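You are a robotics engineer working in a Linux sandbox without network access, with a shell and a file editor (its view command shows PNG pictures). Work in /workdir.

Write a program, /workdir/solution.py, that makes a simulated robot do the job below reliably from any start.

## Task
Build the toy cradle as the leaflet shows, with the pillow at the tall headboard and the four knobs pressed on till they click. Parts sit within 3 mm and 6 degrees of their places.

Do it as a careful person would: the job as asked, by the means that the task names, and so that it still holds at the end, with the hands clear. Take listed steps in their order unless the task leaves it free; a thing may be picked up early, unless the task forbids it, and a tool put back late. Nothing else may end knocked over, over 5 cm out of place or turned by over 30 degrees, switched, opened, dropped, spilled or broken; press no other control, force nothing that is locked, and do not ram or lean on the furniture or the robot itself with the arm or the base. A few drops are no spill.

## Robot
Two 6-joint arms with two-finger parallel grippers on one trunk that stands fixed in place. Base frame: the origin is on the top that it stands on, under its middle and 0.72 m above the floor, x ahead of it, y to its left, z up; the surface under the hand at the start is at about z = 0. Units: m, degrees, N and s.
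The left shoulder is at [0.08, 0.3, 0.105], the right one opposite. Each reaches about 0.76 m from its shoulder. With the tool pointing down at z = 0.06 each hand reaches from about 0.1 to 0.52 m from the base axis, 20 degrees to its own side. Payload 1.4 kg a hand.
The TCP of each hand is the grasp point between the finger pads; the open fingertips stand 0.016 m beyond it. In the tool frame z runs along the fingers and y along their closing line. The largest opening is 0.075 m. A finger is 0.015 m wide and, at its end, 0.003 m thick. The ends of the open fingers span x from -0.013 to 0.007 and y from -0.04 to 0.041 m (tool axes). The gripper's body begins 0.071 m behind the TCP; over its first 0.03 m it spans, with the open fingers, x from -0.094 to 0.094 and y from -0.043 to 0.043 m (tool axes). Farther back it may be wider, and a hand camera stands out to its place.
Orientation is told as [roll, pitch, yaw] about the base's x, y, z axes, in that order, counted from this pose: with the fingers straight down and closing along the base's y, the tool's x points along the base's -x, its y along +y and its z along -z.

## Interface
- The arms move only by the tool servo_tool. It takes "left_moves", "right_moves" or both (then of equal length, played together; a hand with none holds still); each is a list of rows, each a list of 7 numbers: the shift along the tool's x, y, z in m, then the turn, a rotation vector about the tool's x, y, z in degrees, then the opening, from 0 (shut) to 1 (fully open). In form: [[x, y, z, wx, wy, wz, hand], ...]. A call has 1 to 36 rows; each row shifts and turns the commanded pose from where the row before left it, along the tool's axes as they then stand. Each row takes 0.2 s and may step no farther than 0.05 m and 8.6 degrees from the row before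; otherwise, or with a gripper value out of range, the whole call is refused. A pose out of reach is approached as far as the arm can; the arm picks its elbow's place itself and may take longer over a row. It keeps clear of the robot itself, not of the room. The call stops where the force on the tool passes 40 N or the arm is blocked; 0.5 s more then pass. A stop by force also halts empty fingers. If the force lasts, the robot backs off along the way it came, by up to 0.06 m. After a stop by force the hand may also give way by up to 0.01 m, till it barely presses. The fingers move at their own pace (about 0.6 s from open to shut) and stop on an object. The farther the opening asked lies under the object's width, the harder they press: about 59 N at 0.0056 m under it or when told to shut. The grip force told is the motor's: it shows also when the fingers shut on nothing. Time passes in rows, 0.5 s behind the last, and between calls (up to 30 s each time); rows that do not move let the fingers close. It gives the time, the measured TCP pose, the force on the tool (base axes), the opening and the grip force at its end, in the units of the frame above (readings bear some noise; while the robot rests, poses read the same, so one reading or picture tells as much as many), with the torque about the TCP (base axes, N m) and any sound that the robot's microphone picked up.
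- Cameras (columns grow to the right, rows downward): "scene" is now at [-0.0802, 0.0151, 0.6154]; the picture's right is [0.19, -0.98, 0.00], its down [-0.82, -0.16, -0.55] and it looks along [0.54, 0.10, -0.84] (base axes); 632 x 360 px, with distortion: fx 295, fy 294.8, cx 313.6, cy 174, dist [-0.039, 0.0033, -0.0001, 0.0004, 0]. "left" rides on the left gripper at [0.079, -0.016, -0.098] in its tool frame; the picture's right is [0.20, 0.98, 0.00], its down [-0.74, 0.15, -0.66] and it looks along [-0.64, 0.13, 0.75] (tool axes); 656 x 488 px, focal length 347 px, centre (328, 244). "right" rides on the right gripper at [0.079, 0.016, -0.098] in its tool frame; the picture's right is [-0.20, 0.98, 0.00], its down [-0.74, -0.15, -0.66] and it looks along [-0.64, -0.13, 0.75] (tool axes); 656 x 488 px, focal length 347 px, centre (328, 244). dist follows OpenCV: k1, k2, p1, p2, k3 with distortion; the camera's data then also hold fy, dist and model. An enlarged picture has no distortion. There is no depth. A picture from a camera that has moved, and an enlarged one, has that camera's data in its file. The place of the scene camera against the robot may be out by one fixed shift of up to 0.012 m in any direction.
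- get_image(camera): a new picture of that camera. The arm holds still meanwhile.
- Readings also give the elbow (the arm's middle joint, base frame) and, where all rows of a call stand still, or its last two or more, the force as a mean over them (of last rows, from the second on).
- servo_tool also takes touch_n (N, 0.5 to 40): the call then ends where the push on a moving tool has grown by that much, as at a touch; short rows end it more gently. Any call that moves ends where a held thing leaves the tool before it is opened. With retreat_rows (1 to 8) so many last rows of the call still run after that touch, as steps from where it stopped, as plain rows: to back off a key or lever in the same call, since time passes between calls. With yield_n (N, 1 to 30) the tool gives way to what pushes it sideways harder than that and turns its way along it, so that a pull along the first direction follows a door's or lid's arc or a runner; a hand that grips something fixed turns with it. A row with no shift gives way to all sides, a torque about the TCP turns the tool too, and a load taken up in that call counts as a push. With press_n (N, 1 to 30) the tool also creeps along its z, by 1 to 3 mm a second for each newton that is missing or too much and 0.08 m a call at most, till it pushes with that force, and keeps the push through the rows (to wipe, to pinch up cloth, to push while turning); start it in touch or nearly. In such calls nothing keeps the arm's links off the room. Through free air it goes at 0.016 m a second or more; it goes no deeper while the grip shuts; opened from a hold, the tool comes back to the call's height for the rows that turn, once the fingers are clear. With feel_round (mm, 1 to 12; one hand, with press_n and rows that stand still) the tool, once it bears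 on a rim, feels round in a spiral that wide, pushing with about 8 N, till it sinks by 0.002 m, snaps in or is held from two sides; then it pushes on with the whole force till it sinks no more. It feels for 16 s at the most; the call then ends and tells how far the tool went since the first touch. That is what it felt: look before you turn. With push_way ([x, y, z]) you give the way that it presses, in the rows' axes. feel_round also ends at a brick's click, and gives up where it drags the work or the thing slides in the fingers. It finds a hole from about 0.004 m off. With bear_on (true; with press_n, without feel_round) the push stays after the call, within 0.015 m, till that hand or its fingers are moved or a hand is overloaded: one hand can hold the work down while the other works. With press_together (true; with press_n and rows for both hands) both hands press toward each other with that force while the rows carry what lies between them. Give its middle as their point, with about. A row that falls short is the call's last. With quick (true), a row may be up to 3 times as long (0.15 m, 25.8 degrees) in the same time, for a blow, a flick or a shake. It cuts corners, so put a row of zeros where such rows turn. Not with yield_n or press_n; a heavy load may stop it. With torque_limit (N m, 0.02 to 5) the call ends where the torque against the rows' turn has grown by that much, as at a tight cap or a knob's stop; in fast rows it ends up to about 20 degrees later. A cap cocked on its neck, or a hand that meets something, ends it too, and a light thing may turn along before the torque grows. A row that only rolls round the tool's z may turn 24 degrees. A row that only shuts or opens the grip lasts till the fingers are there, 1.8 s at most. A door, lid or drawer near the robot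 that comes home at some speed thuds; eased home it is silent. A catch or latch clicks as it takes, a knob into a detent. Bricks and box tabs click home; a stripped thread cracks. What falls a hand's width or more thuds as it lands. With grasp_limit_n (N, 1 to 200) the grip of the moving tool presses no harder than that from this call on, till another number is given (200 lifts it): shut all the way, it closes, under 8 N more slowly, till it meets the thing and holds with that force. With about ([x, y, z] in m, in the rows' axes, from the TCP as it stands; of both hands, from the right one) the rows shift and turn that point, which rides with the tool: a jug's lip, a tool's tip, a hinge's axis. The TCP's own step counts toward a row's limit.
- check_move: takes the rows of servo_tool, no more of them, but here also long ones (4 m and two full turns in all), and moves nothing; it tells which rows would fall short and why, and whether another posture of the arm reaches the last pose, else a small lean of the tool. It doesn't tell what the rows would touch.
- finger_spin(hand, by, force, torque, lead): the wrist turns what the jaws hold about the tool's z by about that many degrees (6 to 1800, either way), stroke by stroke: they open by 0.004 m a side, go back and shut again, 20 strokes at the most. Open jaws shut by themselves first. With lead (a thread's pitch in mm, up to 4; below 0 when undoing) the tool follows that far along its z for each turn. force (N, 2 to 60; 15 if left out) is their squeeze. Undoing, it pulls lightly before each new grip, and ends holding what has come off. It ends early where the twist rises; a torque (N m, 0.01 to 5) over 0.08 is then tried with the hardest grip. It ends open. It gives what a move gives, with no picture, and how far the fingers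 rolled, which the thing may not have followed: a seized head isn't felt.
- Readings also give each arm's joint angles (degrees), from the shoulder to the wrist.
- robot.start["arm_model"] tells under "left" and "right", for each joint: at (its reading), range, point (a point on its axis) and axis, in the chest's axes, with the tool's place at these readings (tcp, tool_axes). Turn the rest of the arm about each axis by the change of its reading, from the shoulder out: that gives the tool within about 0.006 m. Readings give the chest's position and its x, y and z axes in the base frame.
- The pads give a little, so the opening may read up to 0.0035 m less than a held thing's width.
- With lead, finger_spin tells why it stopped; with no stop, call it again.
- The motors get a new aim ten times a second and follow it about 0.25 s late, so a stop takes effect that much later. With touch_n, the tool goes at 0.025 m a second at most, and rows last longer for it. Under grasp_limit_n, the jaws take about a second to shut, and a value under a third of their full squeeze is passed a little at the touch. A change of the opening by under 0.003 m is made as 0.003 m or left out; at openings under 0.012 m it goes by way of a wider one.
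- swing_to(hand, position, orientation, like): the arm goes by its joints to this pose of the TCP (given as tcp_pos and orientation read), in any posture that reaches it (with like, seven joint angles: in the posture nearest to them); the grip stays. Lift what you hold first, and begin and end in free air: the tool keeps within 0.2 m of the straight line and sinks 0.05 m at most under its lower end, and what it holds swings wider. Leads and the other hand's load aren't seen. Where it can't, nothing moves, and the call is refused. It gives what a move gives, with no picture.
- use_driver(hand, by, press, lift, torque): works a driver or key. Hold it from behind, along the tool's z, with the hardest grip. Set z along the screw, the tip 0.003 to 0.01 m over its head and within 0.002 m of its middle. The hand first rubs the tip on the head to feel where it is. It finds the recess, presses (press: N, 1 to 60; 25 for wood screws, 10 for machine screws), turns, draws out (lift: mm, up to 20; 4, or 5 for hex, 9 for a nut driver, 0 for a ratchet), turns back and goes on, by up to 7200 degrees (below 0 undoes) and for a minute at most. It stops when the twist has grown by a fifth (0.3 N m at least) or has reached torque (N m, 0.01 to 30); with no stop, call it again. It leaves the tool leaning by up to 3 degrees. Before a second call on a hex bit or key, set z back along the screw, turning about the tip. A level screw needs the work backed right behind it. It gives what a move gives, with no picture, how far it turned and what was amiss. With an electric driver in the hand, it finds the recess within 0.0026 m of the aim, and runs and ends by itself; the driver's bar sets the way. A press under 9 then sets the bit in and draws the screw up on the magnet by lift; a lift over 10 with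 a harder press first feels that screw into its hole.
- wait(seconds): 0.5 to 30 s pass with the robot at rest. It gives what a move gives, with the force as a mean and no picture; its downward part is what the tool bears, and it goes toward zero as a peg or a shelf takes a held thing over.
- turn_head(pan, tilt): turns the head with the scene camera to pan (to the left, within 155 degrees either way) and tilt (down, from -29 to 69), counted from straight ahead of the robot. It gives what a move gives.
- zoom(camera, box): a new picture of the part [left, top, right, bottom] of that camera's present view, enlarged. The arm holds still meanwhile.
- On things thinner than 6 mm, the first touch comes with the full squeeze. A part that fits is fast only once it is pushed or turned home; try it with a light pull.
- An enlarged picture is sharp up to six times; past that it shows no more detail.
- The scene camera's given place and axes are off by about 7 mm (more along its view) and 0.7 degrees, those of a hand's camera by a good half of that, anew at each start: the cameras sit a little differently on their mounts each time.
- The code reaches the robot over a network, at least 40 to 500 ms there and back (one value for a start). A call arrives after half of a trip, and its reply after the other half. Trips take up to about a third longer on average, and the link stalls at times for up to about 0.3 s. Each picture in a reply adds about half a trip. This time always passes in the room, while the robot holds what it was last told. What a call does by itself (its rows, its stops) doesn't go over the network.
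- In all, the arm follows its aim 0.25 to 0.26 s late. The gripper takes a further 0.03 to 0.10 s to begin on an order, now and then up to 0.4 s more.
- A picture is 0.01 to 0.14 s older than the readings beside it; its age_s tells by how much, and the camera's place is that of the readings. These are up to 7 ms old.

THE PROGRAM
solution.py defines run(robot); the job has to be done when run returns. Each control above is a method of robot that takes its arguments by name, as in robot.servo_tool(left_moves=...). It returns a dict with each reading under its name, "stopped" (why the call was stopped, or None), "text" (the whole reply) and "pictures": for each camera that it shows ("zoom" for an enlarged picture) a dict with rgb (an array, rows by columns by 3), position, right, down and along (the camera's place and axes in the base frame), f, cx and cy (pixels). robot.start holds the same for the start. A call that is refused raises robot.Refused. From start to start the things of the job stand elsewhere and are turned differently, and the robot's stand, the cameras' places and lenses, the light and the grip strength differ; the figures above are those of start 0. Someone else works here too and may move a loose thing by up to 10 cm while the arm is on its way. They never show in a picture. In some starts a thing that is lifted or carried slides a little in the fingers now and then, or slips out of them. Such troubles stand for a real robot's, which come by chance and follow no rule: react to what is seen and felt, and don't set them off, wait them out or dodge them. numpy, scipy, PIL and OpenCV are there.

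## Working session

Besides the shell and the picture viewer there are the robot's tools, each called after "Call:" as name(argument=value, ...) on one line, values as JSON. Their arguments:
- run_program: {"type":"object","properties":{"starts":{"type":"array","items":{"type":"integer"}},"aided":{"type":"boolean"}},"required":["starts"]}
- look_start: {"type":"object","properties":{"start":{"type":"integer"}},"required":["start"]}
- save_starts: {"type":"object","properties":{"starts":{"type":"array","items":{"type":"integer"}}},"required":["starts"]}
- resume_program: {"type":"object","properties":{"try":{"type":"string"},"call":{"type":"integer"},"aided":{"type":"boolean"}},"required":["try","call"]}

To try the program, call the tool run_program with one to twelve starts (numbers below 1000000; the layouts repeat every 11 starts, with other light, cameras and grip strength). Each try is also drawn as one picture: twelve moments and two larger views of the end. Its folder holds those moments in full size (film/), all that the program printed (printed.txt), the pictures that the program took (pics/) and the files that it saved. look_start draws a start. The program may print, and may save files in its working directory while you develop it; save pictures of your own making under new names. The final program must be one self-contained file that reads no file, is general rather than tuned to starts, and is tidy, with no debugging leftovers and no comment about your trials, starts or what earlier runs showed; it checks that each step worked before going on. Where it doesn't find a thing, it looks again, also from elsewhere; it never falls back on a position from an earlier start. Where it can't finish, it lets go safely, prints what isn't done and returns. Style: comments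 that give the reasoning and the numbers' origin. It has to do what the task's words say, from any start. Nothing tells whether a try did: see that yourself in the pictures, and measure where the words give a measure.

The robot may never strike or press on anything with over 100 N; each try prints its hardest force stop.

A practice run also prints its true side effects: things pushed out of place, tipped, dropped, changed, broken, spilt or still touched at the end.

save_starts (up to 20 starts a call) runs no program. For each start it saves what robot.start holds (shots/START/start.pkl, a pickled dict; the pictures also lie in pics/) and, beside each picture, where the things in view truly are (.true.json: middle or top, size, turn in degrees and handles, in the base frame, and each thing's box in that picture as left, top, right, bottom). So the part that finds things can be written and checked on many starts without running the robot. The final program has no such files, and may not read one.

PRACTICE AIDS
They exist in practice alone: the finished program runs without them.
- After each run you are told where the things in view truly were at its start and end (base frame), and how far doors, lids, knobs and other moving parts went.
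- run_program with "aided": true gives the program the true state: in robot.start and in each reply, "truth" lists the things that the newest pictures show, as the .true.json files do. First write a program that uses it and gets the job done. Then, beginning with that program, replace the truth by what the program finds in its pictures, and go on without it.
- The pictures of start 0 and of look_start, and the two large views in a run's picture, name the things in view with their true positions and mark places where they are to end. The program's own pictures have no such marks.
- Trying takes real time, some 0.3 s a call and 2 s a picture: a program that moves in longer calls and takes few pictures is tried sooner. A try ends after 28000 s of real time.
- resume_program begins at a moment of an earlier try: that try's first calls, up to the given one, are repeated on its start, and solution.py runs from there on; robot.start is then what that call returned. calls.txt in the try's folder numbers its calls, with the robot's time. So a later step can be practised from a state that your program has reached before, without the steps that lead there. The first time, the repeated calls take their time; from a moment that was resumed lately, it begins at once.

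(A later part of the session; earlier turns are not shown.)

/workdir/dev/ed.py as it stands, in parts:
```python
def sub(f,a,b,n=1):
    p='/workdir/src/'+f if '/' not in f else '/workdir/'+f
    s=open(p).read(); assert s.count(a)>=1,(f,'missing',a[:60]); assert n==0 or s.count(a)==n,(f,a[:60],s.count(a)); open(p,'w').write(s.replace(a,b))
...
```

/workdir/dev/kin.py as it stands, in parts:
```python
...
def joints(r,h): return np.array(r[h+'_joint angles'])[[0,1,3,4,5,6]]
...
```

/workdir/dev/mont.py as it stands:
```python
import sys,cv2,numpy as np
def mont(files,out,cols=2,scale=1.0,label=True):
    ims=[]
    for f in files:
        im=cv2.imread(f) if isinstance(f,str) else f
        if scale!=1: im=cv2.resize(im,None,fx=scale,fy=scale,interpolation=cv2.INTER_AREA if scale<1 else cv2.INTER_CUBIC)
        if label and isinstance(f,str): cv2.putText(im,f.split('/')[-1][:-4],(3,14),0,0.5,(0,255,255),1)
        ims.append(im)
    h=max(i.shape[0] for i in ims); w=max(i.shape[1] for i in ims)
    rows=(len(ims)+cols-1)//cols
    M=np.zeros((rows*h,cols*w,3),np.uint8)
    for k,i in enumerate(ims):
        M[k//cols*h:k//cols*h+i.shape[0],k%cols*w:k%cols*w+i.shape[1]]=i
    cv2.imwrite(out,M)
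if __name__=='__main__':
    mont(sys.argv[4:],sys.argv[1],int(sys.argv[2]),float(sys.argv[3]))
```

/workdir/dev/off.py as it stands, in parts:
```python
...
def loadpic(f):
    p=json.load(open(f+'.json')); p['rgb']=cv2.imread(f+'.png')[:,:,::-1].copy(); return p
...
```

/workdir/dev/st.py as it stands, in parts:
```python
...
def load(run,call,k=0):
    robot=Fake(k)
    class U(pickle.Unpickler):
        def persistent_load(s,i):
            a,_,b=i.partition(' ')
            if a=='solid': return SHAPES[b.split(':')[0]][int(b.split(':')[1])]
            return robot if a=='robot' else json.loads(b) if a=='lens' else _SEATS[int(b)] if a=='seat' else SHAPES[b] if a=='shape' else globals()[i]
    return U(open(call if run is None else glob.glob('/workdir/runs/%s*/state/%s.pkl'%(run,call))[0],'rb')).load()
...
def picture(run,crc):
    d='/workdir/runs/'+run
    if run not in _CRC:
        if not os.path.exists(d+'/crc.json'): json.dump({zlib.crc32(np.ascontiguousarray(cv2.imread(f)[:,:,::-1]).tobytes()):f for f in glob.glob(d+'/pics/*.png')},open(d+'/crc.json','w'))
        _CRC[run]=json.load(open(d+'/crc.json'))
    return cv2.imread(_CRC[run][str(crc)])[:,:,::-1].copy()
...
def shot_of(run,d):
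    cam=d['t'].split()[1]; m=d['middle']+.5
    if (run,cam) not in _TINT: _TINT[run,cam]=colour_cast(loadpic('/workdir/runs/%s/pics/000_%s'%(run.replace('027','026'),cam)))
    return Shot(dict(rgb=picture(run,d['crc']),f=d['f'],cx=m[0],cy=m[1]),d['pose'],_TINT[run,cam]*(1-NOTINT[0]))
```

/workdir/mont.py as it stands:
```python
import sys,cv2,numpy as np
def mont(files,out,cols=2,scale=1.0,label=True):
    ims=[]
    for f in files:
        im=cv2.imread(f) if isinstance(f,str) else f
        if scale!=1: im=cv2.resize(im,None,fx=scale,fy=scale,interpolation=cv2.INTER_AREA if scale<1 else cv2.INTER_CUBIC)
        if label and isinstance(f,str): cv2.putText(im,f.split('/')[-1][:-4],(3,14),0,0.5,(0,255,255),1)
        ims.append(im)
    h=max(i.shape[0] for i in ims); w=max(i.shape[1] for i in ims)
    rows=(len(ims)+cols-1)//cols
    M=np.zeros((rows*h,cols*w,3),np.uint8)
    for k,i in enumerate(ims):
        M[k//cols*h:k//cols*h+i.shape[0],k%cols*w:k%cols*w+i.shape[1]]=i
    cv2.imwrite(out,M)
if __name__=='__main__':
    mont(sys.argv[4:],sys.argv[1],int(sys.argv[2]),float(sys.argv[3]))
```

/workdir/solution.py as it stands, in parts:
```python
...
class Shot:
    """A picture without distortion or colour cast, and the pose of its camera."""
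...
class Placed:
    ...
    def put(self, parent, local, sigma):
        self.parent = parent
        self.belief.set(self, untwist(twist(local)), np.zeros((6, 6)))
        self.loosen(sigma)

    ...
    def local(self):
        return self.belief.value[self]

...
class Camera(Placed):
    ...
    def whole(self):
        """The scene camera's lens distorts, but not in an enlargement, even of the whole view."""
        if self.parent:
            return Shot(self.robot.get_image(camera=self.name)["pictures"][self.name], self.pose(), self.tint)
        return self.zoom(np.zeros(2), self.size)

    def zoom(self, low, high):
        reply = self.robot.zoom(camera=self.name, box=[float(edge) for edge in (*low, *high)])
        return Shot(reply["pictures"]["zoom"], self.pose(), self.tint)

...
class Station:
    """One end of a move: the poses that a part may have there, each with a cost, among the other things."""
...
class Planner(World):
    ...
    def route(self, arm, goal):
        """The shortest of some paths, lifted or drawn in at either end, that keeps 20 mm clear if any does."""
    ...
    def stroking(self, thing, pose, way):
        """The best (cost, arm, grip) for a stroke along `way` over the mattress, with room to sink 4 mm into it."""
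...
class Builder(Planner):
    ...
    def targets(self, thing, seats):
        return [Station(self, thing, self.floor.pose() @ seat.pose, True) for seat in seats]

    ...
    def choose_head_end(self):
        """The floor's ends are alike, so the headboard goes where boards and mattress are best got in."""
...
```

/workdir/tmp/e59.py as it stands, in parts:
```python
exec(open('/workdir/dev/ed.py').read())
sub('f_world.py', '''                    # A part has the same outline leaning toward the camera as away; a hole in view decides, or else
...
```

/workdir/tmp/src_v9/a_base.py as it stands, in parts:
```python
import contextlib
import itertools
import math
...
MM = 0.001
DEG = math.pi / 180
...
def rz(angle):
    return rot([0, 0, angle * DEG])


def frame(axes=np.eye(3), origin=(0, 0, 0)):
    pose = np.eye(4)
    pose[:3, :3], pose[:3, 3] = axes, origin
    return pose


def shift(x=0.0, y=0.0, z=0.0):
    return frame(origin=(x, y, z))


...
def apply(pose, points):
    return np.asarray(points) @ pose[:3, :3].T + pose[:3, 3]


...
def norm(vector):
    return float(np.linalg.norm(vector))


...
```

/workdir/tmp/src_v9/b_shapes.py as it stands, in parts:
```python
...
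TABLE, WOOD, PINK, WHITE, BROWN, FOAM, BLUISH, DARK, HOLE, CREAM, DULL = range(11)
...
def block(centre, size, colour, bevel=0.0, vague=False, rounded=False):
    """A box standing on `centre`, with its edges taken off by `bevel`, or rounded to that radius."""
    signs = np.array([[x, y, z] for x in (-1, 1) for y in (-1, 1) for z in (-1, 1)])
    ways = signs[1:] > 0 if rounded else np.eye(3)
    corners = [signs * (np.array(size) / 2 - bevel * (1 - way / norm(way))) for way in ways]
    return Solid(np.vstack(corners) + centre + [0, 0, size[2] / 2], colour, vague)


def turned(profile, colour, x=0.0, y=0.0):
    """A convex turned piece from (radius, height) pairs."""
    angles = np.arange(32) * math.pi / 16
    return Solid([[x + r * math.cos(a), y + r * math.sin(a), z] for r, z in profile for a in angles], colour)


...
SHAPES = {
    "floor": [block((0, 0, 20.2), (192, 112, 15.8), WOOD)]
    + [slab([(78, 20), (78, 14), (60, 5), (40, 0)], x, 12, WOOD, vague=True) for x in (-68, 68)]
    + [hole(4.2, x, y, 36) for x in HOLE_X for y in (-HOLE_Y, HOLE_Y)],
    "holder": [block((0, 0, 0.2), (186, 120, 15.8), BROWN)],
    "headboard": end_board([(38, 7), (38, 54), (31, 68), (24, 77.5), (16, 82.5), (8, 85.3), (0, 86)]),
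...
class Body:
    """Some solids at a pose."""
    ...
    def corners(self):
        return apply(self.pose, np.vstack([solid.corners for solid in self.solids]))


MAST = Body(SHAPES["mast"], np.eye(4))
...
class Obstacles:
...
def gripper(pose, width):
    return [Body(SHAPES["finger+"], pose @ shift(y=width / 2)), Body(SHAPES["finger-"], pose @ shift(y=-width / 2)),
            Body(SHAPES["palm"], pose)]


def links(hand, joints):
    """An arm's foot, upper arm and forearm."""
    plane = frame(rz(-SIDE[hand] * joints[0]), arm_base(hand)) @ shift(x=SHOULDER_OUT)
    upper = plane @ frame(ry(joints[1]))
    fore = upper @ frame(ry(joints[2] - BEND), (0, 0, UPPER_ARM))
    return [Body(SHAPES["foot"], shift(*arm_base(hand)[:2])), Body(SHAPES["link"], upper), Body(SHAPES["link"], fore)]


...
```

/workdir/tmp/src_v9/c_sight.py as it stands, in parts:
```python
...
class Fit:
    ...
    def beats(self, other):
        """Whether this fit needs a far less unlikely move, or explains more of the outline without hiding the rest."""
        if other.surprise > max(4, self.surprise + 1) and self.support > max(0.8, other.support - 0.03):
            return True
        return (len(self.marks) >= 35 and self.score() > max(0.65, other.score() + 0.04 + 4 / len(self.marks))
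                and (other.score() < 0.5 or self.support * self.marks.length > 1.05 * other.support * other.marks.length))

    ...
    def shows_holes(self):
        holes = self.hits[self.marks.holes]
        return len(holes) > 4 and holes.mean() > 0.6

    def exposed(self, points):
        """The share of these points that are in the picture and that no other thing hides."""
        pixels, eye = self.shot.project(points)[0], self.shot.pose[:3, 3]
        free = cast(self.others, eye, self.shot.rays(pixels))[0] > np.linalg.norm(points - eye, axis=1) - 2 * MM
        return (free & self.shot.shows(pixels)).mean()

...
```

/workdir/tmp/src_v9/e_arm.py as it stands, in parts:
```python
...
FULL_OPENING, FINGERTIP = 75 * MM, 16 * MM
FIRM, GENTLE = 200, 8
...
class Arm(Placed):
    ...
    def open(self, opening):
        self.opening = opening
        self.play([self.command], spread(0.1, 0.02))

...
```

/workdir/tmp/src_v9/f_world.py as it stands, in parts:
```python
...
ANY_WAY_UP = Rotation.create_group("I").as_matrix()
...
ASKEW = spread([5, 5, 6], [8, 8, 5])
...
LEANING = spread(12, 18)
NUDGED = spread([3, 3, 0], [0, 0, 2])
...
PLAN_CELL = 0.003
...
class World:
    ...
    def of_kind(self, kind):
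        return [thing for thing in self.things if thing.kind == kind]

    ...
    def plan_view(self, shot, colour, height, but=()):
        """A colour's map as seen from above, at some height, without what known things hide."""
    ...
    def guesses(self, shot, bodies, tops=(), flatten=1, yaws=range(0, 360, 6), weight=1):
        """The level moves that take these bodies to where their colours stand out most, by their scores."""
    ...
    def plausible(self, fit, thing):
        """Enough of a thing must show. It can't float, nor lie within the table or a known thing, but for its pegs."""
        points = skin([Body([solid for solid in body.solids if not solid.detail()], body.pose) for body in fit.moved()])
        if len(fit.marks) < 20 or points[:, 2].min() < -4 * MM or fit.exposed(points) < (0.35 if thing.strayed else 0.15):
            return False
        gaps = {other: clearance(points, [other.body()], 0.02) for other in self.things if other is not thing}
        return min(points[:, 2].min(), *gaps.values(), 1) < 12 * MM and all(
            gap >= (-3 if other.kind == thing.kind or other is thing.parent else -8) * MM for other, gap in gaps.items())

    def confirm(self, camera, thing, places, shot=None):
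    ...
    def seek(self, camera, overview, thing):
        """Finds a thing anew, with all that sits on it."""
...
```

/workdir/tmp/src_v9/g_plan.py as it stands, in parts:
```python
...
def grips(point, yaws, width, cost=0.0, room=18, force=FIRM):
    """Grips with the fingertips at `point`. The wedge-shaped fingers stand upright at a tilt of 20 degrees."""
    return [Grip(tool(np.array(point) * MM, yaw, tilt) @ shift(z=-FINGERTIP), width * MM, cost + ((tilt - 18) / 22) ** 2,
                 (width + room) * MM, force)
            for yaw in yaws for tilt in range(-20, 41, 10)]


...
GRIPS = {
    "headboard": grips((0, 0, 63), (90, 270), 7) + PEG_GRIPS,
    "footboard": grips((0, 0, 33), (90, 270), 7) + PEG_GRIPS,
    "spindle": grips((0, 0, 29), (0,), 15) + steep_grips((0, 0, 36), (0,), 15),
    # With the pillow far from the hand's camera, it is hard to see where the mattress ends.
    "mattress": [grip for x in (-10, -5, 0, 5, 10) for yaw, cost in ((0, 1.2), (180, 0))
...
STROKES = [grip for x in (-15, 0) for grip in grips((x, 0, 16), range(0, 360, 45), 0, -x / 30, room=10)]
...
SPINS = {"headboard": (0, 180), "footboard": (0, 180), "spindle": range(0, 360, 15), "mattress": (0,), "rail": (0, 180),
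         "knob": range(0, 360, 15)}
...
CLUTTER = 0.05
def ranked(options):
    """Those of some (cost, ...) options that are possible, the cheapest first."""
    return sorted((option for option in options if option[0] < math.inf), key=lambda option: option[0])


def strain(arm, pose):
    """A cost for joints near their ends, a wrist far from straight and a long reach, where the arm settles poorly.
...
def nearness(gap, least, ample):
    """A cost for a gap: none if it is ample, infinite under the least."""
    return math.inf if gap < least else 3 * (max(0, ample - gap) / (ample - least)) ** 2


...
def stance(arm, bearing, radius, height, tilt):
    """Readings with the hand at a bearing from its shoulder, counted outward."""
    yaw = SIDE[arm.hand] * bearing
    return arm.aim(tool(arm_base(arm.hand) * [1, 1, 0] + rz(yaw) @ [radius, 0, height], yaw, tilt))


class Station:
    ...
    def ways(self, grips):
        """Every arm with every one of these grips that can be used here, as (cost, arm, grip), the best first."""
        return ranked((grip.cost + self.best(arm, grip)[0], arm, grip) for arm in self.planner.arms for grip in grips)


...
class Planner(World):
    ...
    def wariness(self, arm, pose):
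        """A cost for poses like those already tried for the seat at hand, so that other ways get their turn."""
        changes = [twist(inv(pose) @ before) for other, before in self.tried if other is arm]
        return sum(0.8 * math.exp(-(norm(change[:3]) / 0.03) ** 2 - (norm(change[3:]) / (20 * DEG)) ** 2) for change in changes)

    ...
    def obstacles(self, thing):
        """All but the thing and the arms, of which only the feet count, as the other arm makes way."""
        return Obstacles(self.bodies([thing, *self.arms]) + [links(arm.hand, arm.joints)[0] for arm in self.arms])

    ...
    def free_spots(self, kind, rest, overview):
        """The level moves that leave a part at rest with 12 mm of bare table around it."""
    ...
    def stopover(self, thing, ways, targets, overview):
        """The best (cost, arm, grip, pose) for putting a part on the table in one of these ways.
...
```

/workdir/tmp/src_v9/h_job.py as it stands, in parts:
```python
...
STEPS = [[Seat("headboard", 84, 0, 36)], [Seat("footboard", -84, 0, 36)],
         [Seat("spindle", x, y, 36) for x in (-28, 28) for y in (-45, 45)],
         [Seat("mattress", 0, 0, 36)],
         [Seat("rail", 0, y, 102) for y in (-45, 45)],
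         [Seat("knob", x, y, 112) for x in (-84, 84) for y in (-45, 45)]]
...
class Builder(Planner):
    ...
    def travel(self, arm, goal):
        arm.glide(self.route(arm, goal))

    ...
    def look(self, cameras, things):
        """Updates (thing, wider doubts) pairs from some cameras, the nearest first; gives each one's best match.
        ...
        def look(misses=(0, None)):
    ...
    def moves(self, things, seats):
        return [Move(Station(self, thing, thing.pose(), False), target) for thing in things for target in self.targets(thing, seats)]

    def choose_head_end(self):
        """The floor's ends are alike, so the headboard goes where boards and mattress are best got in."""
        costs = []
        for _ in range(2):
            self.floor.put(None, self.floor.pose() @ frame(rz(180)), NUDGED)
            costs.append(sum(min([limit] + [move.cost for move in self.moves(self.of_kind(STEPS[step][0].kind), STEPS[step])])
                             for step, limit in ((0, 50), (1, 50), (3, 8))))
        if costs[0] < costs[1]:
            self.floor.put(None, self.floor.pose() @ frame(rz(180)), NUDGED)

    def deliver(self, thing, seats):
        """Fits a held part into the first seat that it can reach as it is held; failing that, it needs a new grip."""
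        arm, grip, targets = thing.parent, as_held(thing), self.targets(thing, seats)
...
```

```bash
cd /workdir && grep -v "sees knob" runs/048_start30/log.txt | sed -n 1,75p | cut -c1-170
```

```text
 586       #1 scene sees floor n=168 sup 0.82 fill 0.91 sur 0.4 [-0.02 -0.04  0.    0.   -0.   -0.01]
 586       #2 scene sees holder n=49 sup 0.94 fill 0.96 sur 0.0 [ 0.    0.01 -0.    0.   -0.   -0.01]
 586       see -> None knob
 586       see -> None knob
 588 guess [('0.53', '(397.0 495.0 0.0 yaw 66.0 lean 0.0)'), ('0.45', '(427.0 561.0 0.0 yaw 84.0 lean 0.0)'), ('0.37', '(223.0 528.0 0.0 yaw -6.0 lean 0.0)'), ('0.35', '(
 588 guess [('0.63', '(367.0 465.0 0.0 yaw 180.0 lean 0.0)'), ('0.43', '(283.0 498.0 0.0 yaw -24.0 lean 0.0)'), ('0.42', '(271.0 234.0 0.0 yaw 102.0 lean 0.0)'), ('0.40',
 588 guess [('0.64', '(385.0 480.0 0.0 yaw 24.0 lean 0.0)'), ('0.39', '(412.0 549.0 0.0 yaw 114.0 lean 0.0)'), ('0.39', '(292.0 513.0 0.0 yaw 102.0 lean 0.0)'), ('0.38', 
 588 guess [('0.61', '(355.0 453.0 0.0 yaw -126.0 lean 0.0)'), ('0.46', '(379.0 513.0 0.0 yaw 114.0 lean 0.0)'), ('0.43', '(274.0 495.0 0.0 yaw -132.0 lean 0.0)'), ('0.41
 596 seek knob True (489.0 239.2 16.4 yaw 101.4 lean 46.6)
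 597 stopover 3.9450017145724123
 597 PICK knob left cost 3.0 tilt -20 at [0.  0.  9.5] (489.0 239.2 16.4 yaw 101.4 lean 46.6)
 601       see -> None knob
 602     settle err [ 0.43 -0.64  0.08 -0.09  0.18  0.42]
 604       see -> 0.0 knob
 605       #622 left sees floor n=0 sup 0.00 fill 0.00 sur 0.0 [0. 0. 0. 0. 0. 0.]
 605       see -> None floor
 605       #623 left sees holder n=0 sup 0.00 fill 0.00 sur 0.0 [0. 0. 0. 0. 0. 0.]
 605       see -> None holder
 605       see -> None knob
 605       see -> None knob
 607 guess [('0.33', '(652.0 408.0 0.0 yaw 96.0 lean 0.0)'), ('0.33', '(652.0 480.0 0.0 yaw 96.0 lean 0.0)'), ('0.33', '(652.0 522.0 0.0 yaw 96.0 lean 0.0)'), ('0.32', '(
 607 guess [('0.33', '(583.0 465.0 0.0 yaw -120.0 lean 0.0)'), ('0.32', '(490.0 375.0 0.0 yaw 30.0 lean 0.0)'), ('0.32', '(619.0 495.0 0.0 yaw 30.0 lean 0.0)'), ('0.32', 
 607 guess [('0.32', '(619.0 492.0 0.0 yaw 96.0 lean 0.0)'), ('0.32', '(622.0 396.0 0.0 yaw -78.0 lean 0.0)'), ('0.32', '(622.0 459.0 0.0 yaw -78.0 lean 0.0)'), ('0.32', 
 607 guess [('0.34', '(559.0 441.0 0.0 yaw 54.0 lean 0.0)'), ('0.33', '(547.0 423.0 0.0 yaw 180.0 lean 0.0)'), ('0.32', '(643.0 513.0 0.0 yaw -48.0 lean 0.0)'), ('0.32', 
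 616 seek knob False (0.0 0.0 0.0 yaw 0.0 lean 0.0)
 616 !! seize Setback the knob isn't where it was 
 621       #1294 scene sees floor n=167 sup 0.82 fill 0.91 sur 0.4 [-0.01 -0.04  0.    0.   -0.   -0.01]
 621       #1295 scene sees holder n=49 sup 0.94 fill 0.96 sur 0.1 [-0.02  0.   -0.    0.   -0.    0.01]
 621       see -> None knob
 621       see -> None knob
 623 guess [('0.54', '(397.0 495.0 0.0 yaw 66.0 lean 0.0)'), ('0.45', '(427.0 561.0 0.0 yaw 84.0 lean 0.0)'), ('0.37', '(220.0 528.0 0.0 yaw 132.0 lean 0.0)'), ('0.35', '
 623 guess [('0.65', '(367.0 465.0 0.0 yaw 180.0 lean 0.0)'), ('0.43', '(283.0 498.0 0.0 yaw -24.0 lean 0.0)'), ('0.41', '(202.0 498.0 0.0 yaw -84.0 lean 0.0)'), ('0.39',
 623 guess [('0.65', '(385.0 480.0 0.0 yaw 24.0 lean 0.0)'), ('0.40', '(460.0 282.0 0.0 yaw 84.0 lean 0.0)'), ('0.39', '(412.0 549.0 0.0 yaw 114.0 lean 0.0)'), ('0.39', '
 623 guess [('0.62', '(355.0 453.0 0.0 yaw -126.0 lean 0.0)'), ('0.46', '(379.0 513.0 0.0 yaw 114.0 lean 0.0)'), ('0.43', '(274.0 495.0 0.0 yaw -132.0 lean 0.0)'), ('0.40
 631 seek knob True (489.3 239.6 17.0 yaw -165.6 lean 48.8)
 632 stopover 4.708447909390515
 632 PICK knob left cost 3.8 tilt -20 at [0.  0.  9.5] (489.3 239.6 17.0 yaw -165.6 lean 48.8)
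 636       see -> None knob
 637     settle err [ 0.15 -0.25  0.47 -0.3   0.01  0.07]
 639       see -> 0.0 knob
 640       #1915 left sees floor n=0 sup 0.00 fill 0.00 sur 0.0 [0. 0. 0. 0. 0. 0.]
 640       see -> None floor
 640       #1916 left sees holder n=0 sup 0.00 fill 0.00 sur 0.0 [0. 0. 0. 0. 0. 0.]
 640       see -> None holder
 640       see -> None knob
 640       see -> None knob
 642 guess [('0.34', '(649.0 546.0 0.0 yaw -90.0 lean 0.0)'), ('0.33', '(649.0 411.0 0.0 yaw 96.0 lean 0.0)'), ('0.33', '(652.0 474.0 0.0 yaw -78.0 lean 0.0)'), ('0.32', 
 642 guess [('0.36', '(580.0 468.0 0.0 yaw 96.0 lean 0.0)'), ('0.33', '(613.0 498.0 0.0 yaw -126.0 lean 0.0)'), ('0.33', '(634.0 522.0 0.0 yaw 42.0 lean 0.0)'), ('0.33', 
 642 guess [('0.35', '(619.0 513.0 0.0 yaw -96.0 lean 0.0)'), ('0.33', '(652.0 540.0 0.0 yaw -126.0 lean 0.0)'), ('0.33', '(619.0 399.0 0.0 yaw 96.0 lean 0.0)'), ('0.32',
 642 guess [('0.36', '(547.0 432.0 0.0 yaw 96.0 lean 0.0)'), ('0.33', '(619.0 507.0 0.0 yaw 42.0 lean 0.0)'), ('0.33', '(643.0 531.0 0.0 yaw 30.0 lean 0.0)'), ('0.33', '(
 651 seek knob False (0.0 0.0 0.0 yaw 0.0 lean 0.0)
 651 !! seize Setback the knob isn't where it was 
 656       #2587 scene sees floor n=165 sup 0.82 fill 0.91 sur 0.3 [-0.01 -0.03  0.    0.   -0.   -0.01]
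 656       #2588 scene sees holder n=49 sup 0.94 fill 0.96 sur 0.0 [-0.02 -0.    0.    0.   -0.   -0.  ]
 656       see -> None knob
 656       see -> None knob
 658 seek knob True (389.8 199.7 115.5 yaw 94.9 lean 34.4)
 658   misfit 5.73 knob [  1.2    0.98   3.44 -32.23 -12.04  -1.41]
 658   misfit 56.41 knob [169.2    0.98   3.44 -32.23 -12.04  -1.41]
 658   misfit 29.70 knob [  1.2  -89.02   3.44 -32.23 -12.04  -1.41]
 658   misfit 5.73 knob [  1.2    0.98   3.44 -32.23 -12.04  -1.41]
 658   misfit 5.73 knob [  1.2    0.98   3.44 -32.23 -12.04  -1.41]
 658 PICK knob left cost 1.2 tilt 20 at [0.  0.  9.5] (389.8 199.7 115.5 yaw 94.9 lean 34.4)
 660       #2599 scene sees floor n=406 sup 0.87 fill 0.97 sur 1.4 [ 0.04  0.11 -0.04 -0.   -0.   -0.02]
 661       #2600 left sees floor n=176 sup 0.93 fill 0.97 sur 0.5 [ 0.48 -0.23 -1.21 -0.18  0.08  0.17]
 662       #2601 left sees floor n=172 sup 0.92 fill 0.98 sur 0.4 [ 0.04  0.06  0.09  0.01 -0.01  0.02]
 663     settle err [-0.05  0.17 -0.06 -0.22  0.01 -0.18]
 665     settle err [-0.19  0.35  0.16 -0.25 -0.1  -0.12]
 666       #2602 left sees floor n=295 sup 0.81 fill 0.95 sur 1.5 [ 0.72 -1.09  0.39  0.07  0.03  0.12]
 667     settle err [-0.    0.   -0.04  0.01  0.02 -0.  ]
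 669     settle err [-0.15  0.07 -0.1   0.03 -0.13 -0.11]
 670       #2603 left sees floor n=228 sup 0.86 fill 0.92 sur 1.3 [ 0.23  0.21  0.55  0.14 -0.06  0.16]
 670   home_in left 6.6 miss [0.6  0.21 0.62 0.21] n 1
 672   lower 6.6 went 6.4 F [-0.6  0.   0.4]
 673     shut w 18.4
```

```bash
cd /workdir && awk 'length>120 {print FILENAME":"FNR":"$0}' src/*.py | sed 's#src/##'
```

```text
b_shapes.py:110:    "knob": [turned([(8.45, 0), (8.45, 8)], PINK), turned([(8.3, 8), (10, 13.4), (10, 18.8), (8.8, 20.8), (4, 24)], PINK),
b_shapes.py:120:    + [Solid([[x, y, z] for x, z in ((95, -80), (61, -110), (78, -131), (112, -100)) for y in (-40, 40)], DARK, vague=True)],
b_shapes.py:123:    "mast": [block((-20, 0, 0), (110, 100, 45), DARK, 10, vague=True), block((-30, 0, 0), (80, 60, 300), DARK, vague=True)],
c_sight.py:7:        DARK: (0.03, -0.07, 0.06, 0.10), BLUISH: (-0.12, 0.05, 0.055, 0.09), CREAM: (0.04, -0.10, 0.05, 0.10), DULL: (0.06, -0.12, 0.06, 0.12)}
c_sight.py:182:                differ = np.max([step((inner - outer)[mine] @ weights - least, least) for weights, least in cues], axis=0)
c_sight.py:216:                and (other.score() < 0.5 or self.support * self.marks.length > 1.05 * other.support * other.marks.length))
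e_arm.py:85:            excess = max(np.linalg.norm(steps[:, :3], axis=1).max() / 0.035, np.linalg.norm(steps[:, 3:], axis=1).max() / 7)
e_arm.py:114:        """Rocks the command about these angles, two rows to a side; the joints end up in the middle of their friction."""
f_world.py:4:IN_HOLDER = [("headboard", 71.2, 0), ("footboard", 21.1, 0)] + [("spindle", x, y) for x in (-29, -75) for y in (-30, 30)]
f_world.py:60:        return [thing] + [other for other in self.sought if other.parent is thing and (other.seat or thing.kind == "holder")]
f_world.py:130:        views = {colour: weight * self.plan_view(shot, colour, np.mean([np.ptp(c[:, 2]) * 0.7 + c[:, 2].min() for c in patch]), tops)
f_world.py:145:                score += cv2.filter2D(views[colour], -1, (mask / mask.sum() - ring / ring.sum()).astype(np.float32)) / len(masks)
f_world.py:162:        if len(fit.marks) < 20 or points[:, 2].min() < -4 * MM or fit.exposed(points) < (0.35 if thing.strayed else 0.15):
f_world.py:166:            gap >= (-3 if other.kind == thing.kind or other is thing.parent else -8) * MM for other, gap in gaps.items())
f_world.py:169:        """Tries a thing at guessed places, each a (parent, poses near each other, doubts) with an enlarged picture of its own.
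f_world.py:171:        Later doubts must do better. A lost part could lie in many ways, so only a very good match ends the search for it.
f_world.py:186:                    score += 0.1 * fit.shows_holes() - 0.02 * (fit.surprise + math.log(len(poses))) + 0.06 * bool(parent)
f_world.py:190:        _, fit, parent, pose, doubt = max(matches, key=lambda match: match[0], default=(0, None, None, np.eye(4), JUST_SPOTTED))
f_world.py:231:            guesses = self.guesses(overview, [Body(thing.solids, lift @ rests[0])], tops if top else (), weight=1 + near)
f_world.py:247:                yield None, [frame(axes, middle) @ shift(*-(corners.min(0) + corners.max(0)) / 2) for axes in ANY_WAY_UP], [LEANING]
g_plan.py:20:    return [Grip(tool(np.array(point) * MM, yaw, tilt) @ shift(z=-FINGERTIP), width * MM, cost + ((tilt - 18) / 22) ** 2,
g_plan.py:30:    return [Grip(tool(np.array(point) * MM, yaw, tilt) @ shift(z=3 * MM - FINGERTIP), width * MM, 5, (width + room) * MM, FIRM)
g_plan.py:48:    + [Grip(inv(LYING["knob"][0]) @ grip.hold, grip.width, grip.cost, grip.opening, FIRM) for grip in grips((0, 0, 4), (90, 270), 24, 6)],
g_plan.py:55:ENTRY = {"headboard": 11 * MM, "footboard": 11 * MM, "spindle": 11 * MM, "mattress": 0.0, "rail": 19 * MM, "knob": 9 * MM}
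g_plan.py:78:    return (max(0, 22 - margin) / 12) ** 2 + ((joints[4] - 90) / 35) ** 2 + (joints[5] / 80) ** 2 + (max(0, reach - 0.38) / 0.2) ** 2
g_plan.py:116:        self.poses = [(drop / 20, shift(z=drop * MM) @ pose @ frame(rz(spin))) for spin in SPINS[thing.kind] for drop in drops]
g_plan.py:126:        return sorted((cost + strain(arm, pose) + self.planner.wariness(arm, pose) + 9 * (self.placing and pose[2, 0] > 0.7), k)
g_plan.py:141:        yield nearness(min(Obstacles(links(arm.hand, path[k])[:2] + [MAST]).gap(hand, [poses[k]], 0.02) for k in (0, -1)), 0.01, 0.02)
g_plan.py:189:        return sum(0.8 * math.exp(-(norm(change[:3]) / 0.03) ** 2 - (norm(change[3:]) / (20 * DEG)) ** 2) for change in changes)
g_plan.py:204:        load = gripper(np.eye(4), max(arm.width, arm.opening)) + ([Body(SHAPES[thing.kind], thing.local())] if thing else [])
g_plan.py:210:            return obstacles.gap(load, poses, min(0.02, min(apply(pose, corners)[:, 2].min() for pose in poses) - CLUTTER))
g_plan.py:232:        sweep = [shift(*side * way / 2 + [0, 0, height * MM]) @ pose for side in (-1, 1) for height in range(-4, 100, 8)]
g_plan.py:234:        for cost, arm, grip in ranked((grip.cost + strain(arm, pose @ grip.hold) + self.wariness(arm, pose @ grip.hold), arm, grip)
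g_plan.py:245:        room = cv2.distanceTransform(cv2.morphologyEx(blue, cv2.MORPH_CLOSE, np.ones((3, 3))), cv2.DIST_L2, 3) * PLAN_CELL
g_plan.py:267:            spots += [(risk + sum(min(cost + strain(arm, spot @ hold) for cost, arm, hold in leg) for leg in holds), risk, spot @ rest)
g_plan.py:276:                        best = min(best, (more + cost + landing.best(arm, grip)[0], arm, grip, pose), key=lambda way: way[0])
h_job.py:54:        # Counts for the seat at hand: setbacks with the present grip, tries that missed the seat, strokes on the mattress.
h_job.py:71:        """Out to the side, where an arm neither hides the table nor is in the other's way; with a load, over the table."""
h_job.py:94:        """A whole picture. The known things in it show how far the camera is off, so that none is taken for a new one."""
h_job.py:109:                things = [thing for thing in things if not self.seek(camera, overview, thing) and thing.kind != "leaflet"]
h_job.py:114:        """Seeks a part afresh from the nearer hand and then measures it from the head, as one view tells its distance poorly."""
h_job.py:124:        self.travel(arm, min((stance(arm, bearing, radius, 0.19, tilt) for radius, tilt in ((0.19, 0), (0.28, 15), (0.38, 30))),
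h_job.py:253:            thing.solids = [Solid((pinch + (solid.corners - pinch) * scale) / MM, solid.colour) for solid in thing.solids]
h_job.py:322:            floor_seen, part_seen = self.look([arm.camera, self.scene], [(floor, (NUDGED, SHOVED)), (thing, (SLID, 2.5 * SLID))])
h_job.py:466:            seen = self.look([self.scene], pair)[1] or self.look([self.scene], [floor, (thing, (ASKEW, 2 * ASKEW))])[1] or seen
h_job.py:485:        return sorted((seat for seat in step if seat not in taken), key=lambda seat: -norm((self.floor.pose() @ seat.pose)[:2, 3]))
h_job.py:491:        return [Move(Station(self, thing, thing.pose(), False), target) for thing in things for target in self.targets(thing, seats)]
h_job.py:498:            costs.append(sum(min([limit] + [move.cost for move in self.moves(self.of_kind(STEPS[step][0].kind), STEPS[step])])
h_job.py:521:            cost, arm, grip, spot = self.stopover(source.thing, source.ways(GRIPS[source.thing.kind]), targets, self.scene.whole())
h_job.py:620:        print("Not done: " + ", ".join(faults) + ("; " + trouble if trouble else "") if faults else "The cradle is built.")
```

```bash
cd /workdir && cp solution.py tmp/solution_before_tidy.py && cat > tmp/e60.py <<'EOF'
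exec(open('/workdir/dev/ed.py').read())
def wrap(f, before, after, indent):
    """break a line between two pieces of text"""
    sub(f, before + ' ' + after, before + '\n' + ' ' * indent + after)

sub('a_base.py', 'import contextlib\n', '''"""Builds the toy cradle in the leaflet's order: boards, spindles, mattress, rails, knobs.

The pegs have about a millimetre of play, while the arms' readings and the cameras' places are off by
several. So nothing is placed by its coordinates: shapes of the parts are fitted to the edges in the
pictures, one Kalman filter keeps the parts' poses together with the errors of arms and cameras, and each
part is steered to its seat by how it is seen to lie against the cradle.

Every grip and every seat is checked. A setback lifts the hands clear, and the next move is planned from
what is then seen, so a part that has slipped or been moved is simply found and fetched again.

Lengths are in metres and angles in degrees unless said otherwise; rotation vectors are in radians.
"""

import contextlib
''')
f='b_shapes.py'
wrap(f, '"knob": [turned([(8.45, 0), (8.45, 8)], PINK),', 'turned([(8.3, 8)', 13)
wrap(f, '(112, -100)) for y in (-40, 40)],', 'DARK, vague=True)]', 13)
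wrap(f, '(110, 100, 45), DARK, 10, vague=True),', 'block((-30', 13)
f='c_sight.py'
sub(f, '''(-0.12, 0.05, 0.055, 0.09), CREAM: (0.04, -0.10, 0.05, 0.10), DULL''', '''(-0.12, 0.05, 0.055, 0.09), CREAM: (0.04, -0.10, 0.05, 0.10),
        DULL''')
sub(f, '''differ = np.max([step((inner - outer)[mine] @ weights - least, least) for weights, least in cues], axis=0)''',
 '''differ = np.max([step((inner - outer)[mine] @ weights - least, least)
                                 for weights, least in cues], axis=0)''')
sub(f, '''        return (len(self.marks) >= 35 and self.score() > max(0.65, other.score() + 0.04 + 4 / len(self.marks))
                and (other.score() < 0.5 or self.support * self.marks.length > 1.05 * other.support * other.marks.length))''',
'''        longer = self.support * self.marks.length > 1.05 * other.support * other.marks.length
        return (len(self.marks) >= 35 and self.score() > max(0.65, other.score() + 0.04 + 4 / len(self.marks))
                and (other.score() < 0.5 or longer))''')
f='e_arm.py'
wrap(f, 'axis=1).max() / 0.035,', 'np.linalg.norm(steps[:, 3:]', 25)
sub(f, 'Rocks the command about these angles, two rows to a side; the joints end up in the middle of their friction.',
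       'Rocks the command about these angles, two rows to a side, which centres the joints in their friction.')
f='f_world.py'
sub(f, '''IN_HOLDER = [("headboard", 71.2, 0), ("footboard", 21.1, 0)] + [("spindle", x, y) for x in (-29, -75) for y in (-30, 30)]''',
'''IN_HOLDER = [("headboard", 71.2, 0), ("footboard", 21.1, 0),
             *[("spindle", x, y) for x in (-29, -75) for y in (-30, 30)]]''')
wrap(f, '[thing] + [other for other in self.sought', 'if other.parent is thing', 26)
sub(f, '''        views = {colour: weight * self.plan_view(shot, colour, np.mean([np.ptp(c[:, 2]) * 0.7 + c[:, 2].min() for c in patch]), tops)
                 for colour, patch in patches.items()}
''', '''        # From aslant above, a solid shows about where a slice at 0.7 of its height would.
        heights = {colour: np.mean([np.ptp(corners[:, 2]) * 0.7 + corners[:, 2].min() for corners in patch])
                   for colour, patch in patches.items()}
        views = {colour: weight * self.plan_view(shot, colour, heights[colour], tops) for colour in patches}
''')
sub(f, '''                score += cv2.filter2D(views[colour], -1, (mask / mask.sum() - ring / ring.sum()).astype(np.float32)) / len(masks)
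''', '''                kernel = (mask / mask.sum() - ring / ring.sum()).astype(np.float32)
                score += cv2.filter2D(views[colour], -1, kernel) / len(masks)
''')
sub(f, '''        if len(fit.marks) < 20 or points[:, 2].min() < -4 * MM or fit.exposed(points) < (0.35 if thing.strayed else 0.15):
''', '''        lowest = points[:, 2].min()
        if len(fit.marks) < 20 or lowest < -4 * MM or fit.exposed(points) < (0.35 if thing.strayed else 0.15):
''')
sub(f, '''        return min(points[:, 2].min(), *gaps.values(), 1) < 12 * MM and all(
            gap >= (-3 if other.kind == thing.kind or other is thing.parent else -8) * MM for other, gap in gaps.items())
''', '''        return min([lowest, *gaps.values()]) < 12 * MM and all(
            gap >= (-3 if other.kind == thing.kind or other is thing.parent else -8) * MM
            for other, gap in gaps.items())
''')
sub(f, '''        """Tries a thing at guessed places, each a (parent, poses near each other, doubts) with an enlarged picture of its own.

        Later doubts must do better. A lost part could lie in many ways, so only a very good match ends the search for it.
''', '''        """Tries a thing at guessed places, each a (parent, poses near each other, doubts) with a close-up of its own.

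        Later doubts must do better. A lost part could lie in many ways, so only a very good match ends the
        search for it.
''')
sub(f, '''                    score += 0.1 * fit.shows_holes() - 0.02 * (fit.surprise + math.log(len(poses))) + 0.06 * bool(parent)
''', '''                    score += 0.1 * fit.shows_holes() + 0.06 * bool(parent)
                    score -= 0.02 * (fit.surprise + math.log(len(poses)))
''')
wrap(f, 'max(matches, key=lambda match: match[0],', 'default=', 42)
sub(f, '''            guesses = self.guesses(overview, [Body(thing.solids, lift @ rests[0])], tops if top else (), weight=1 + near)
            for score, pose in guesses.items():
''', '''            body = Body(thing.solids, lift @ rests[0])
            for score, pose in self.guesses(overview, [body], tops if top else (), weight=1 + near).items():
''')
sub(f, '''                yield None, [frame(axes, middle) @ shift(*-(corners.min(0) + corners.max(0)) / 2) for axes in ANY_WAY_UP], [LEANING]''',
'''                centred = shift(*-(corners.min(0) + corners.max(0)) / 2)
                yield None, [frame(axes, middle) @ centred for axes in ANY_WAY_UP], [LEANING]''')
f='g_plan.py'
sub(f, '''shift(z=-FINGERTIP), width * MM, cost + ((tilt - 18) / 22) ** 2,
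                 (width''', '''shift(z=-FINGERTIP), width * MM,
                 cost + ((tilt - 18) / 22) ** 2, (width''')
wrap(f, 'shift(z=3 * MM - FINGERTIP), width * MM,', '5, (width', 17)
wrap(f, 'grip.width, grip.cost, grip.opening, FIRM)', 'for grip in grips((0, 0, 4)', 7)
wrap(f, '"mattress": 0.0, "rail": 19 * MM,', '"knob"', 9)
sub(f, '''    return (max(0, 22 - margin) / 12) ** 2 + ((joints[4] - 90) / 35) ** 2 + (joints[5] / 80) ** 2 + (max(0, reach - 0.38) / 0.2) ** 2''',
'''    return ((max(0, 22 - margin) / 12) ** 2 + ((joints[4] - 90) / 35) ** 2 + (joints[5] / 80) ** 2
            + (max(0, reach - 0.38) / 0.2) ** 2)''')
wrap(f, '@ pose @ frame(rz(spin)))', 'for spin in SPINS[thing.kind] for drop', 22)
sub(f, '''        return sorted((cost + strain(arm, pose) + self.planner.wariness(arm, pose) + 9 * (self.placing and pose[2, 0] > 0.7), k)
''', '''        return sorted((cost + strain(arm, pose) + self.planner.wariness(arm, pose)
                       + 9 * (self.placing and pose[2, 0] > 0.7), k)
''')
sub(f, '''        yield nearness(min(Obstacles(links(arm.hand, path[k])[:2] + [MAST]).gap(hand, [poses[k]], 0.02) for k in (0, -1)), 0.01, 0.02)
''', '''        gaps = [Obstacles(links(arm.hand, path[k])[:2] + [MAST]).gap(hand, [poses[k]], 0.02) for k in (0, -1)]
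        yield nearness(min(gaps), 0.01, 0.02)
''')
wrap(f, '(20 * DEG)) ** 2)', 'for change in changes)', 19)
sub(f, '''        load = gripper(np.eye(4), max(arm.width, arm.opening)) + ([Body(SHAPES[thing.kind], thing.local())] if thing else [])
''', '''        load = gripper(np.eye(4), max(arm.width, arm.opening))
        if thing:
            load.append(Body(SHAPES[thing.kind], thing.local()))
''')
sub(f, '''            return obstacles.gap(load, poses, min(0.02, min(apply(pose, corners)[:, 2].min() for pose in poses) - CLUTTER))
''', '''            lowest = min(apply(pose, corners)[:, 2].min() for pose in poses)
            return obstacles.gap(load, poses, min(0.02, lowest - CLUTTER))
''')
wrap(f, '[0, 0, height * MM]) @ pose', 'for side in (-1, 1) for height', 17)
sub(f, '''        for cost, arm, grip in ranked((grip.cost + strain(arm, pose @ grip.hold) + self.wariness(arm, pose @ grip.hold), arm, grip)
                                      for arm in self.arms for grip in STROKES):
''', '''        ways = ranked((grip.cost + strain(arm, pose @ grip.hold) + self.wariness(arm, pose @ grip.hold), arm, grip)
                      for arm in self.arms for grip in STROKES)
        for cost, arm, grip in ways:
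''')
sub(f, '''        room = cv2.distanceTransform(cv2.morphologyEx(blue, cv2.MORPH_CLOSE, np.ones((3, 3))), cv2.DIST_L2, 3) * PLAN_CELL
''', '''        bare = cv2.morphologyEx(blue, cv2.MORPH_CLOSE, np.ones((3, 3)))
        room = cv2.distanceTransform(bare, cv2.DIST_L2, 3) * PLAN_CELL
''')
sub(f, '''            spots += [(risk + sum(min(cost + strain(arm, spot @ hold) for cost, arm, hold in leg) for leg in holds), risk, spot @ rest)
                      for spot in (self.free_spots(kind, rest, overview) if all(holds) else [])]
''', '''            for spot in self.free_spots(kind, rest, overview) if all(holds) else []:
                bound = sum(min(cost + strain(arm, spot @ hold) for cost, arm, hold in leg) for leg in holds)
                spots.append((risk + bound, risk, spot @ rest))
''')
sub(f, '''                        best = min(best, (more + cost + landing.best(arm, grip)[0], arm, grip, pose), key=lambda way: way[0])
''', '''                        total = more + cost + landing.best(arm, grip)[0]
                        best = min(best, (total, arm, grip, pose), key=lambda way: way[0])
''')
f='h_job.py'
sub(f, 'Counts for the seat at hand: setbacks with the present grip, tries that missed the seat, strokes on the mattress.',
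       'Counts for the seat at hand: setbacks with the present grip, misses of the seat, strokes on the mattress.')
sub(f, "Out to the side, where an arm neither hides the table nor is in the other's way; with a load, over the table.",
       "Out to the side, where an arm hides nothing and isn't in the other's way; with a load, over the table.")
sub(f, "A whole picture. The known things in it show how far the camera is off, so that none is taken for a new one.",
       "A whole picture. Known things in it show how far the camera is off, so none is taken for a new one.")
wrap(f, 'things = [thing for thing in things', 'if not self.seek(camera, overview, thing)', 26)
sub(f, "Seeks a part afresh from the nearer hand and then measures it from the head, as one view tells its distance poorly.",
       "Seeks a part afresh from the nearer hand, then measures it from the head; one view tells distance poorly.")
sub(f, '''        self.travel(arm, min((stance(arm, bearing, radius, 0.19, tilt) for radius, tilt in ((0.19, 0), (0.28, 15), (0.38, 30))),
                             key=squint))
''', '''        stances = [stance(arm, bearing, radius, 0.19, tilt) for radius, tilt in ((0.19, 0), (0.28, 15), (0.38, 30))]
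        self.travel(arm, min(stances, key=squint))
''')
wrap(f, '* scale) / MM, solid.colour)', 'for solid in thing.solids]', 28)
wrap(f, 'floor_seen, part_seen = self.look([arm.camera, self.scene],', '[(floor, (NUDGED', 46)
sub(f, '''            seen = self.look([self.scene], pair)[1] or self.look([self.scene], [floor, (thing, (ASKEW, 2 * ASKEW))])[1] or seen
''', '''            seen = (self.look([self.scene], pair)[1]
                    or self.look([self.scene], [floor, (thing, (ASKEW, 2 * ASKEW))])[1] or seen)
''')
wrap(f, 'if seat not in taken),', 'key=lambda seat: -norm', 22)
wrap(f, 'thing.pose(), False), target)', 'for thing in things for target', 16)
sub(f, '''        """The floor's ends are alike, so the headboard goes where boards and mattress are best got in."""
        costs = []
        for _ in range(2):
            self.floor.put(None, self.floor.pose() @ frame(rz(180)), NUDGED)
            costs.append(sum(min([limit] + [move.cost for move in self.moves(self.of_kind(STEPS[step][0].kind), STEPS[step])])
                             for step, limit in ((0, 50), (1, 50), (3, 8))))
''', '''        """The floor's ends are alike, so the headboard goes where boards and mattress are best got in."""

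        def effort(step, most):
            return min([most] + [move.cost for move in self.moves(self.of_kind(step[0].kind), step)])

        costs = []
        for _ in range(2):
            self.floor.put(None, self.floor.pose() @ frame(rz(180)), NUDGED)
            # The mattress is easily laid down for another grip, which caps its cost.
            costs.append(effort(STEPS[0], 50) + effort(STEPS[1], 50) + effort(STEPS[3], 8))
''')
sub(f, '''            cost, arm, grip, spot = self.stopover(source.thing, source.ways(GRIPS[source.thing.kind]), targets, self.scene.whole())
''', '''            ways = source.ways(GRIPS[source.thing.kind])
            cost, arm, grip, spot = self.stopover(source.thing, ways, targets, self.scene.whole())
''')
sub(f, '''        print("Not done: " + ", ".join(faults) + ("; " + trouble if trouble else "") if faults else "The cradle is built.")
''', '''        if faults:
            print("Not done: " + ", ".join(faults) + ("; " + trouble if trouble else ""))
        else:
            print("The cradle is built.")
''')
EOF
python3 tmp/e60.py && python3 build.py && awk 'length>120 {print FNR": "length": "$0}' solution.py; python3 -m pyflakes solution.py 2>&1 | head; grep -n -i -E "run [0-9]|start [0-9]|trial|debug|TODO|open\(" solution.py | head; diff <(python3 -c "import ast;print(ast.unparse(ast.parse(open('tmp/solution_before_tidy.py').read())))") <(python3 -c "import ast;print(ast.unparse(ast.parse(open('solution.py').read())))") | grep -c '^[<>]'; python3 tmp/t6.py
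```

```text
2174 lines
python3.13: No module named pyflakes
967:    def open(self, opening):
972:        """The gripper may start 0.5 s late, and a gentle grip closes slowly, so the rows wait for it."""
1776:            arm.open(grip.opening)
1805:        arm.open(thing.grip.parting)
90
True [386.04 197.6  123.23] 41.25836039157347 <__main__.Thing object at 0x7f6460bb0ec0> 0.29669952392578125
[('1.3', 'left', '10@[ 0.  0. 10.]'), ('1.4', 'left', '-0@[ 0.  0. 10.]'), ('1.6', 'left', '20@[ 0.  0. 10.]'), ('2.0', 'left', '30@[0. 0. 9.]'), ('2.1', 'left', '-10@[ 0.  0. 10.]'), ('2.4', 'right', '20@[ 0.  0. 10.]')]
[np.float64(1.6529465999478186), np.float64(1.8506689151401226), np.float64(1.645826676414355)]
```

```bash
cd /workdir && head -12 dev/off.py | cut -c1-200; ls runs/045_start33/state | head -30 | tr '\n' ' '; cat > tmp/t8.py <<'EOF'
import sys
txt=open('/workdir/dev/off.py').read()
exec(txt); exec(open(sys.argv[1]).read()); exec(open('/workdir/dev/st.py').read())
run='045_start33'; calls=sorted(int(os.path.basename(f)[:-4]) for f in glob.glob('/workdir/runs/%s/state/*.pkl'%run))
w=load(run,calls[0]); o=shot_of(run,load(None,'/workdir/runs/%s/fits/003.pkl'%run))
w.choose_head_end(); print(w.floor.pose().round(5).ravel())
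m=w.of_kind('mattress')[0]; T=w.targets(m,STEPS[3]); s=Station(w,m,m.pose(),False)
import glob as G
ov=Shot(loadpic('/workdir/runs/%s/pics/%s'%(run,os.path.basename(sorted(G.glob('/workdir/runs/%s/pics/*zoom.png'%run))[0])[:-4])),w.scene.pose(),w.scene.tint)
r=w.stopover(m,s.ways(GRIPS['mattress']),T,ov); print(round(r[0],5),None if r[3] is None else r[3].round(4).ravel())
print([round(float(k),5) for k in w.guesses(ov,[Body(SHAPES['knob'],np.eye(4))],w.of_kind('knob'))])
print(np.round(w.route(w.arms[0],stance(w.arms[0],0,0.3,0.15,20)),3))
print(round(w.stroking(m,w.floor.pose()@STEPS[3][0].pose,np.array([.005,0,0]))[0],5))
EOF
python3 tmp/t8.py tmp/solution_before_tidy.py > tmp/a.txt 2>&1; python3 tmp/t8.py solution.py > tmp/b.txt 2>&1; cmp tmp/a.txt tmp/b.txt && echo same; cat tmp/b.txt | tail -12
```

```text
import sys,glob,json,pickle,time
sys.path.insert(0,'/workdir/dev')
for f in sorted(glob.glob('/workdir/src/*.py')): exec(compile(open(f).read(),f,'exec'))
from mont import mont
np.set_printoptions(precision=2,suppress=True,linewidth=170)
def campose(p): return frame(Rotation.from_matrix(np.array([p['right'],p['down'],p['along']]).T).as_matrix(),p['position'])
def brief(P): return '(%.0f %.0f %.0f y%.0f)'%(*(P[:3,3]*1000),heading(P[:3,0]))
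def loadpic(f):
    p=json.load(open(f+'.json')); p['rgb']=cv2.imread(f+'.png')[:,:,::-1].copy(); return p
class Fake:
    class Refused(Exception): pass
    def __init__(s,k): s.start=pickle.load(open('/workdir/shots/%d/start.pkl'%k,'rb'))
107.pkl 150.pkl 18.pkl 198.pkl 243.pkl 290.pkl 339.pkl 363.pkl 412.pkl 464.pkl 504.pkl 536.pkl 591.pkl 617.pkl 62.pkl 677.pkl same
[-1.   -0.03 -0.    0.34  0.03 -1.    0.    0.09 -0.    0.    1.   -0.    0.    0.    0.    1.  ]
1.27499 [-1.   -0.    0.    0.35  0.   -1.    0.   -0.04  0.    0.    1.    0.    0.    0.    0.    1.  ]
[1.03088, 1.02618, 1.0112, 1.00096, 0.60378, 0.4601]
[[ -0.    -2.63 101.43  61.21  90.     0.  ]]
0.03483
```

```bash
cd /workdir && cp solution.py tmp/solution_final_candidate.py && cp -r src tmp/src_v10 && md5sum solution.py && tail -5 solution.py
```

```text
a254765a6d85eb7ec84bd6f1c4e8532a  solution.py
        self.finish(trouble and "the cradle's floor wasn't found")


def run(robot):
    Builder(robot).build()
```

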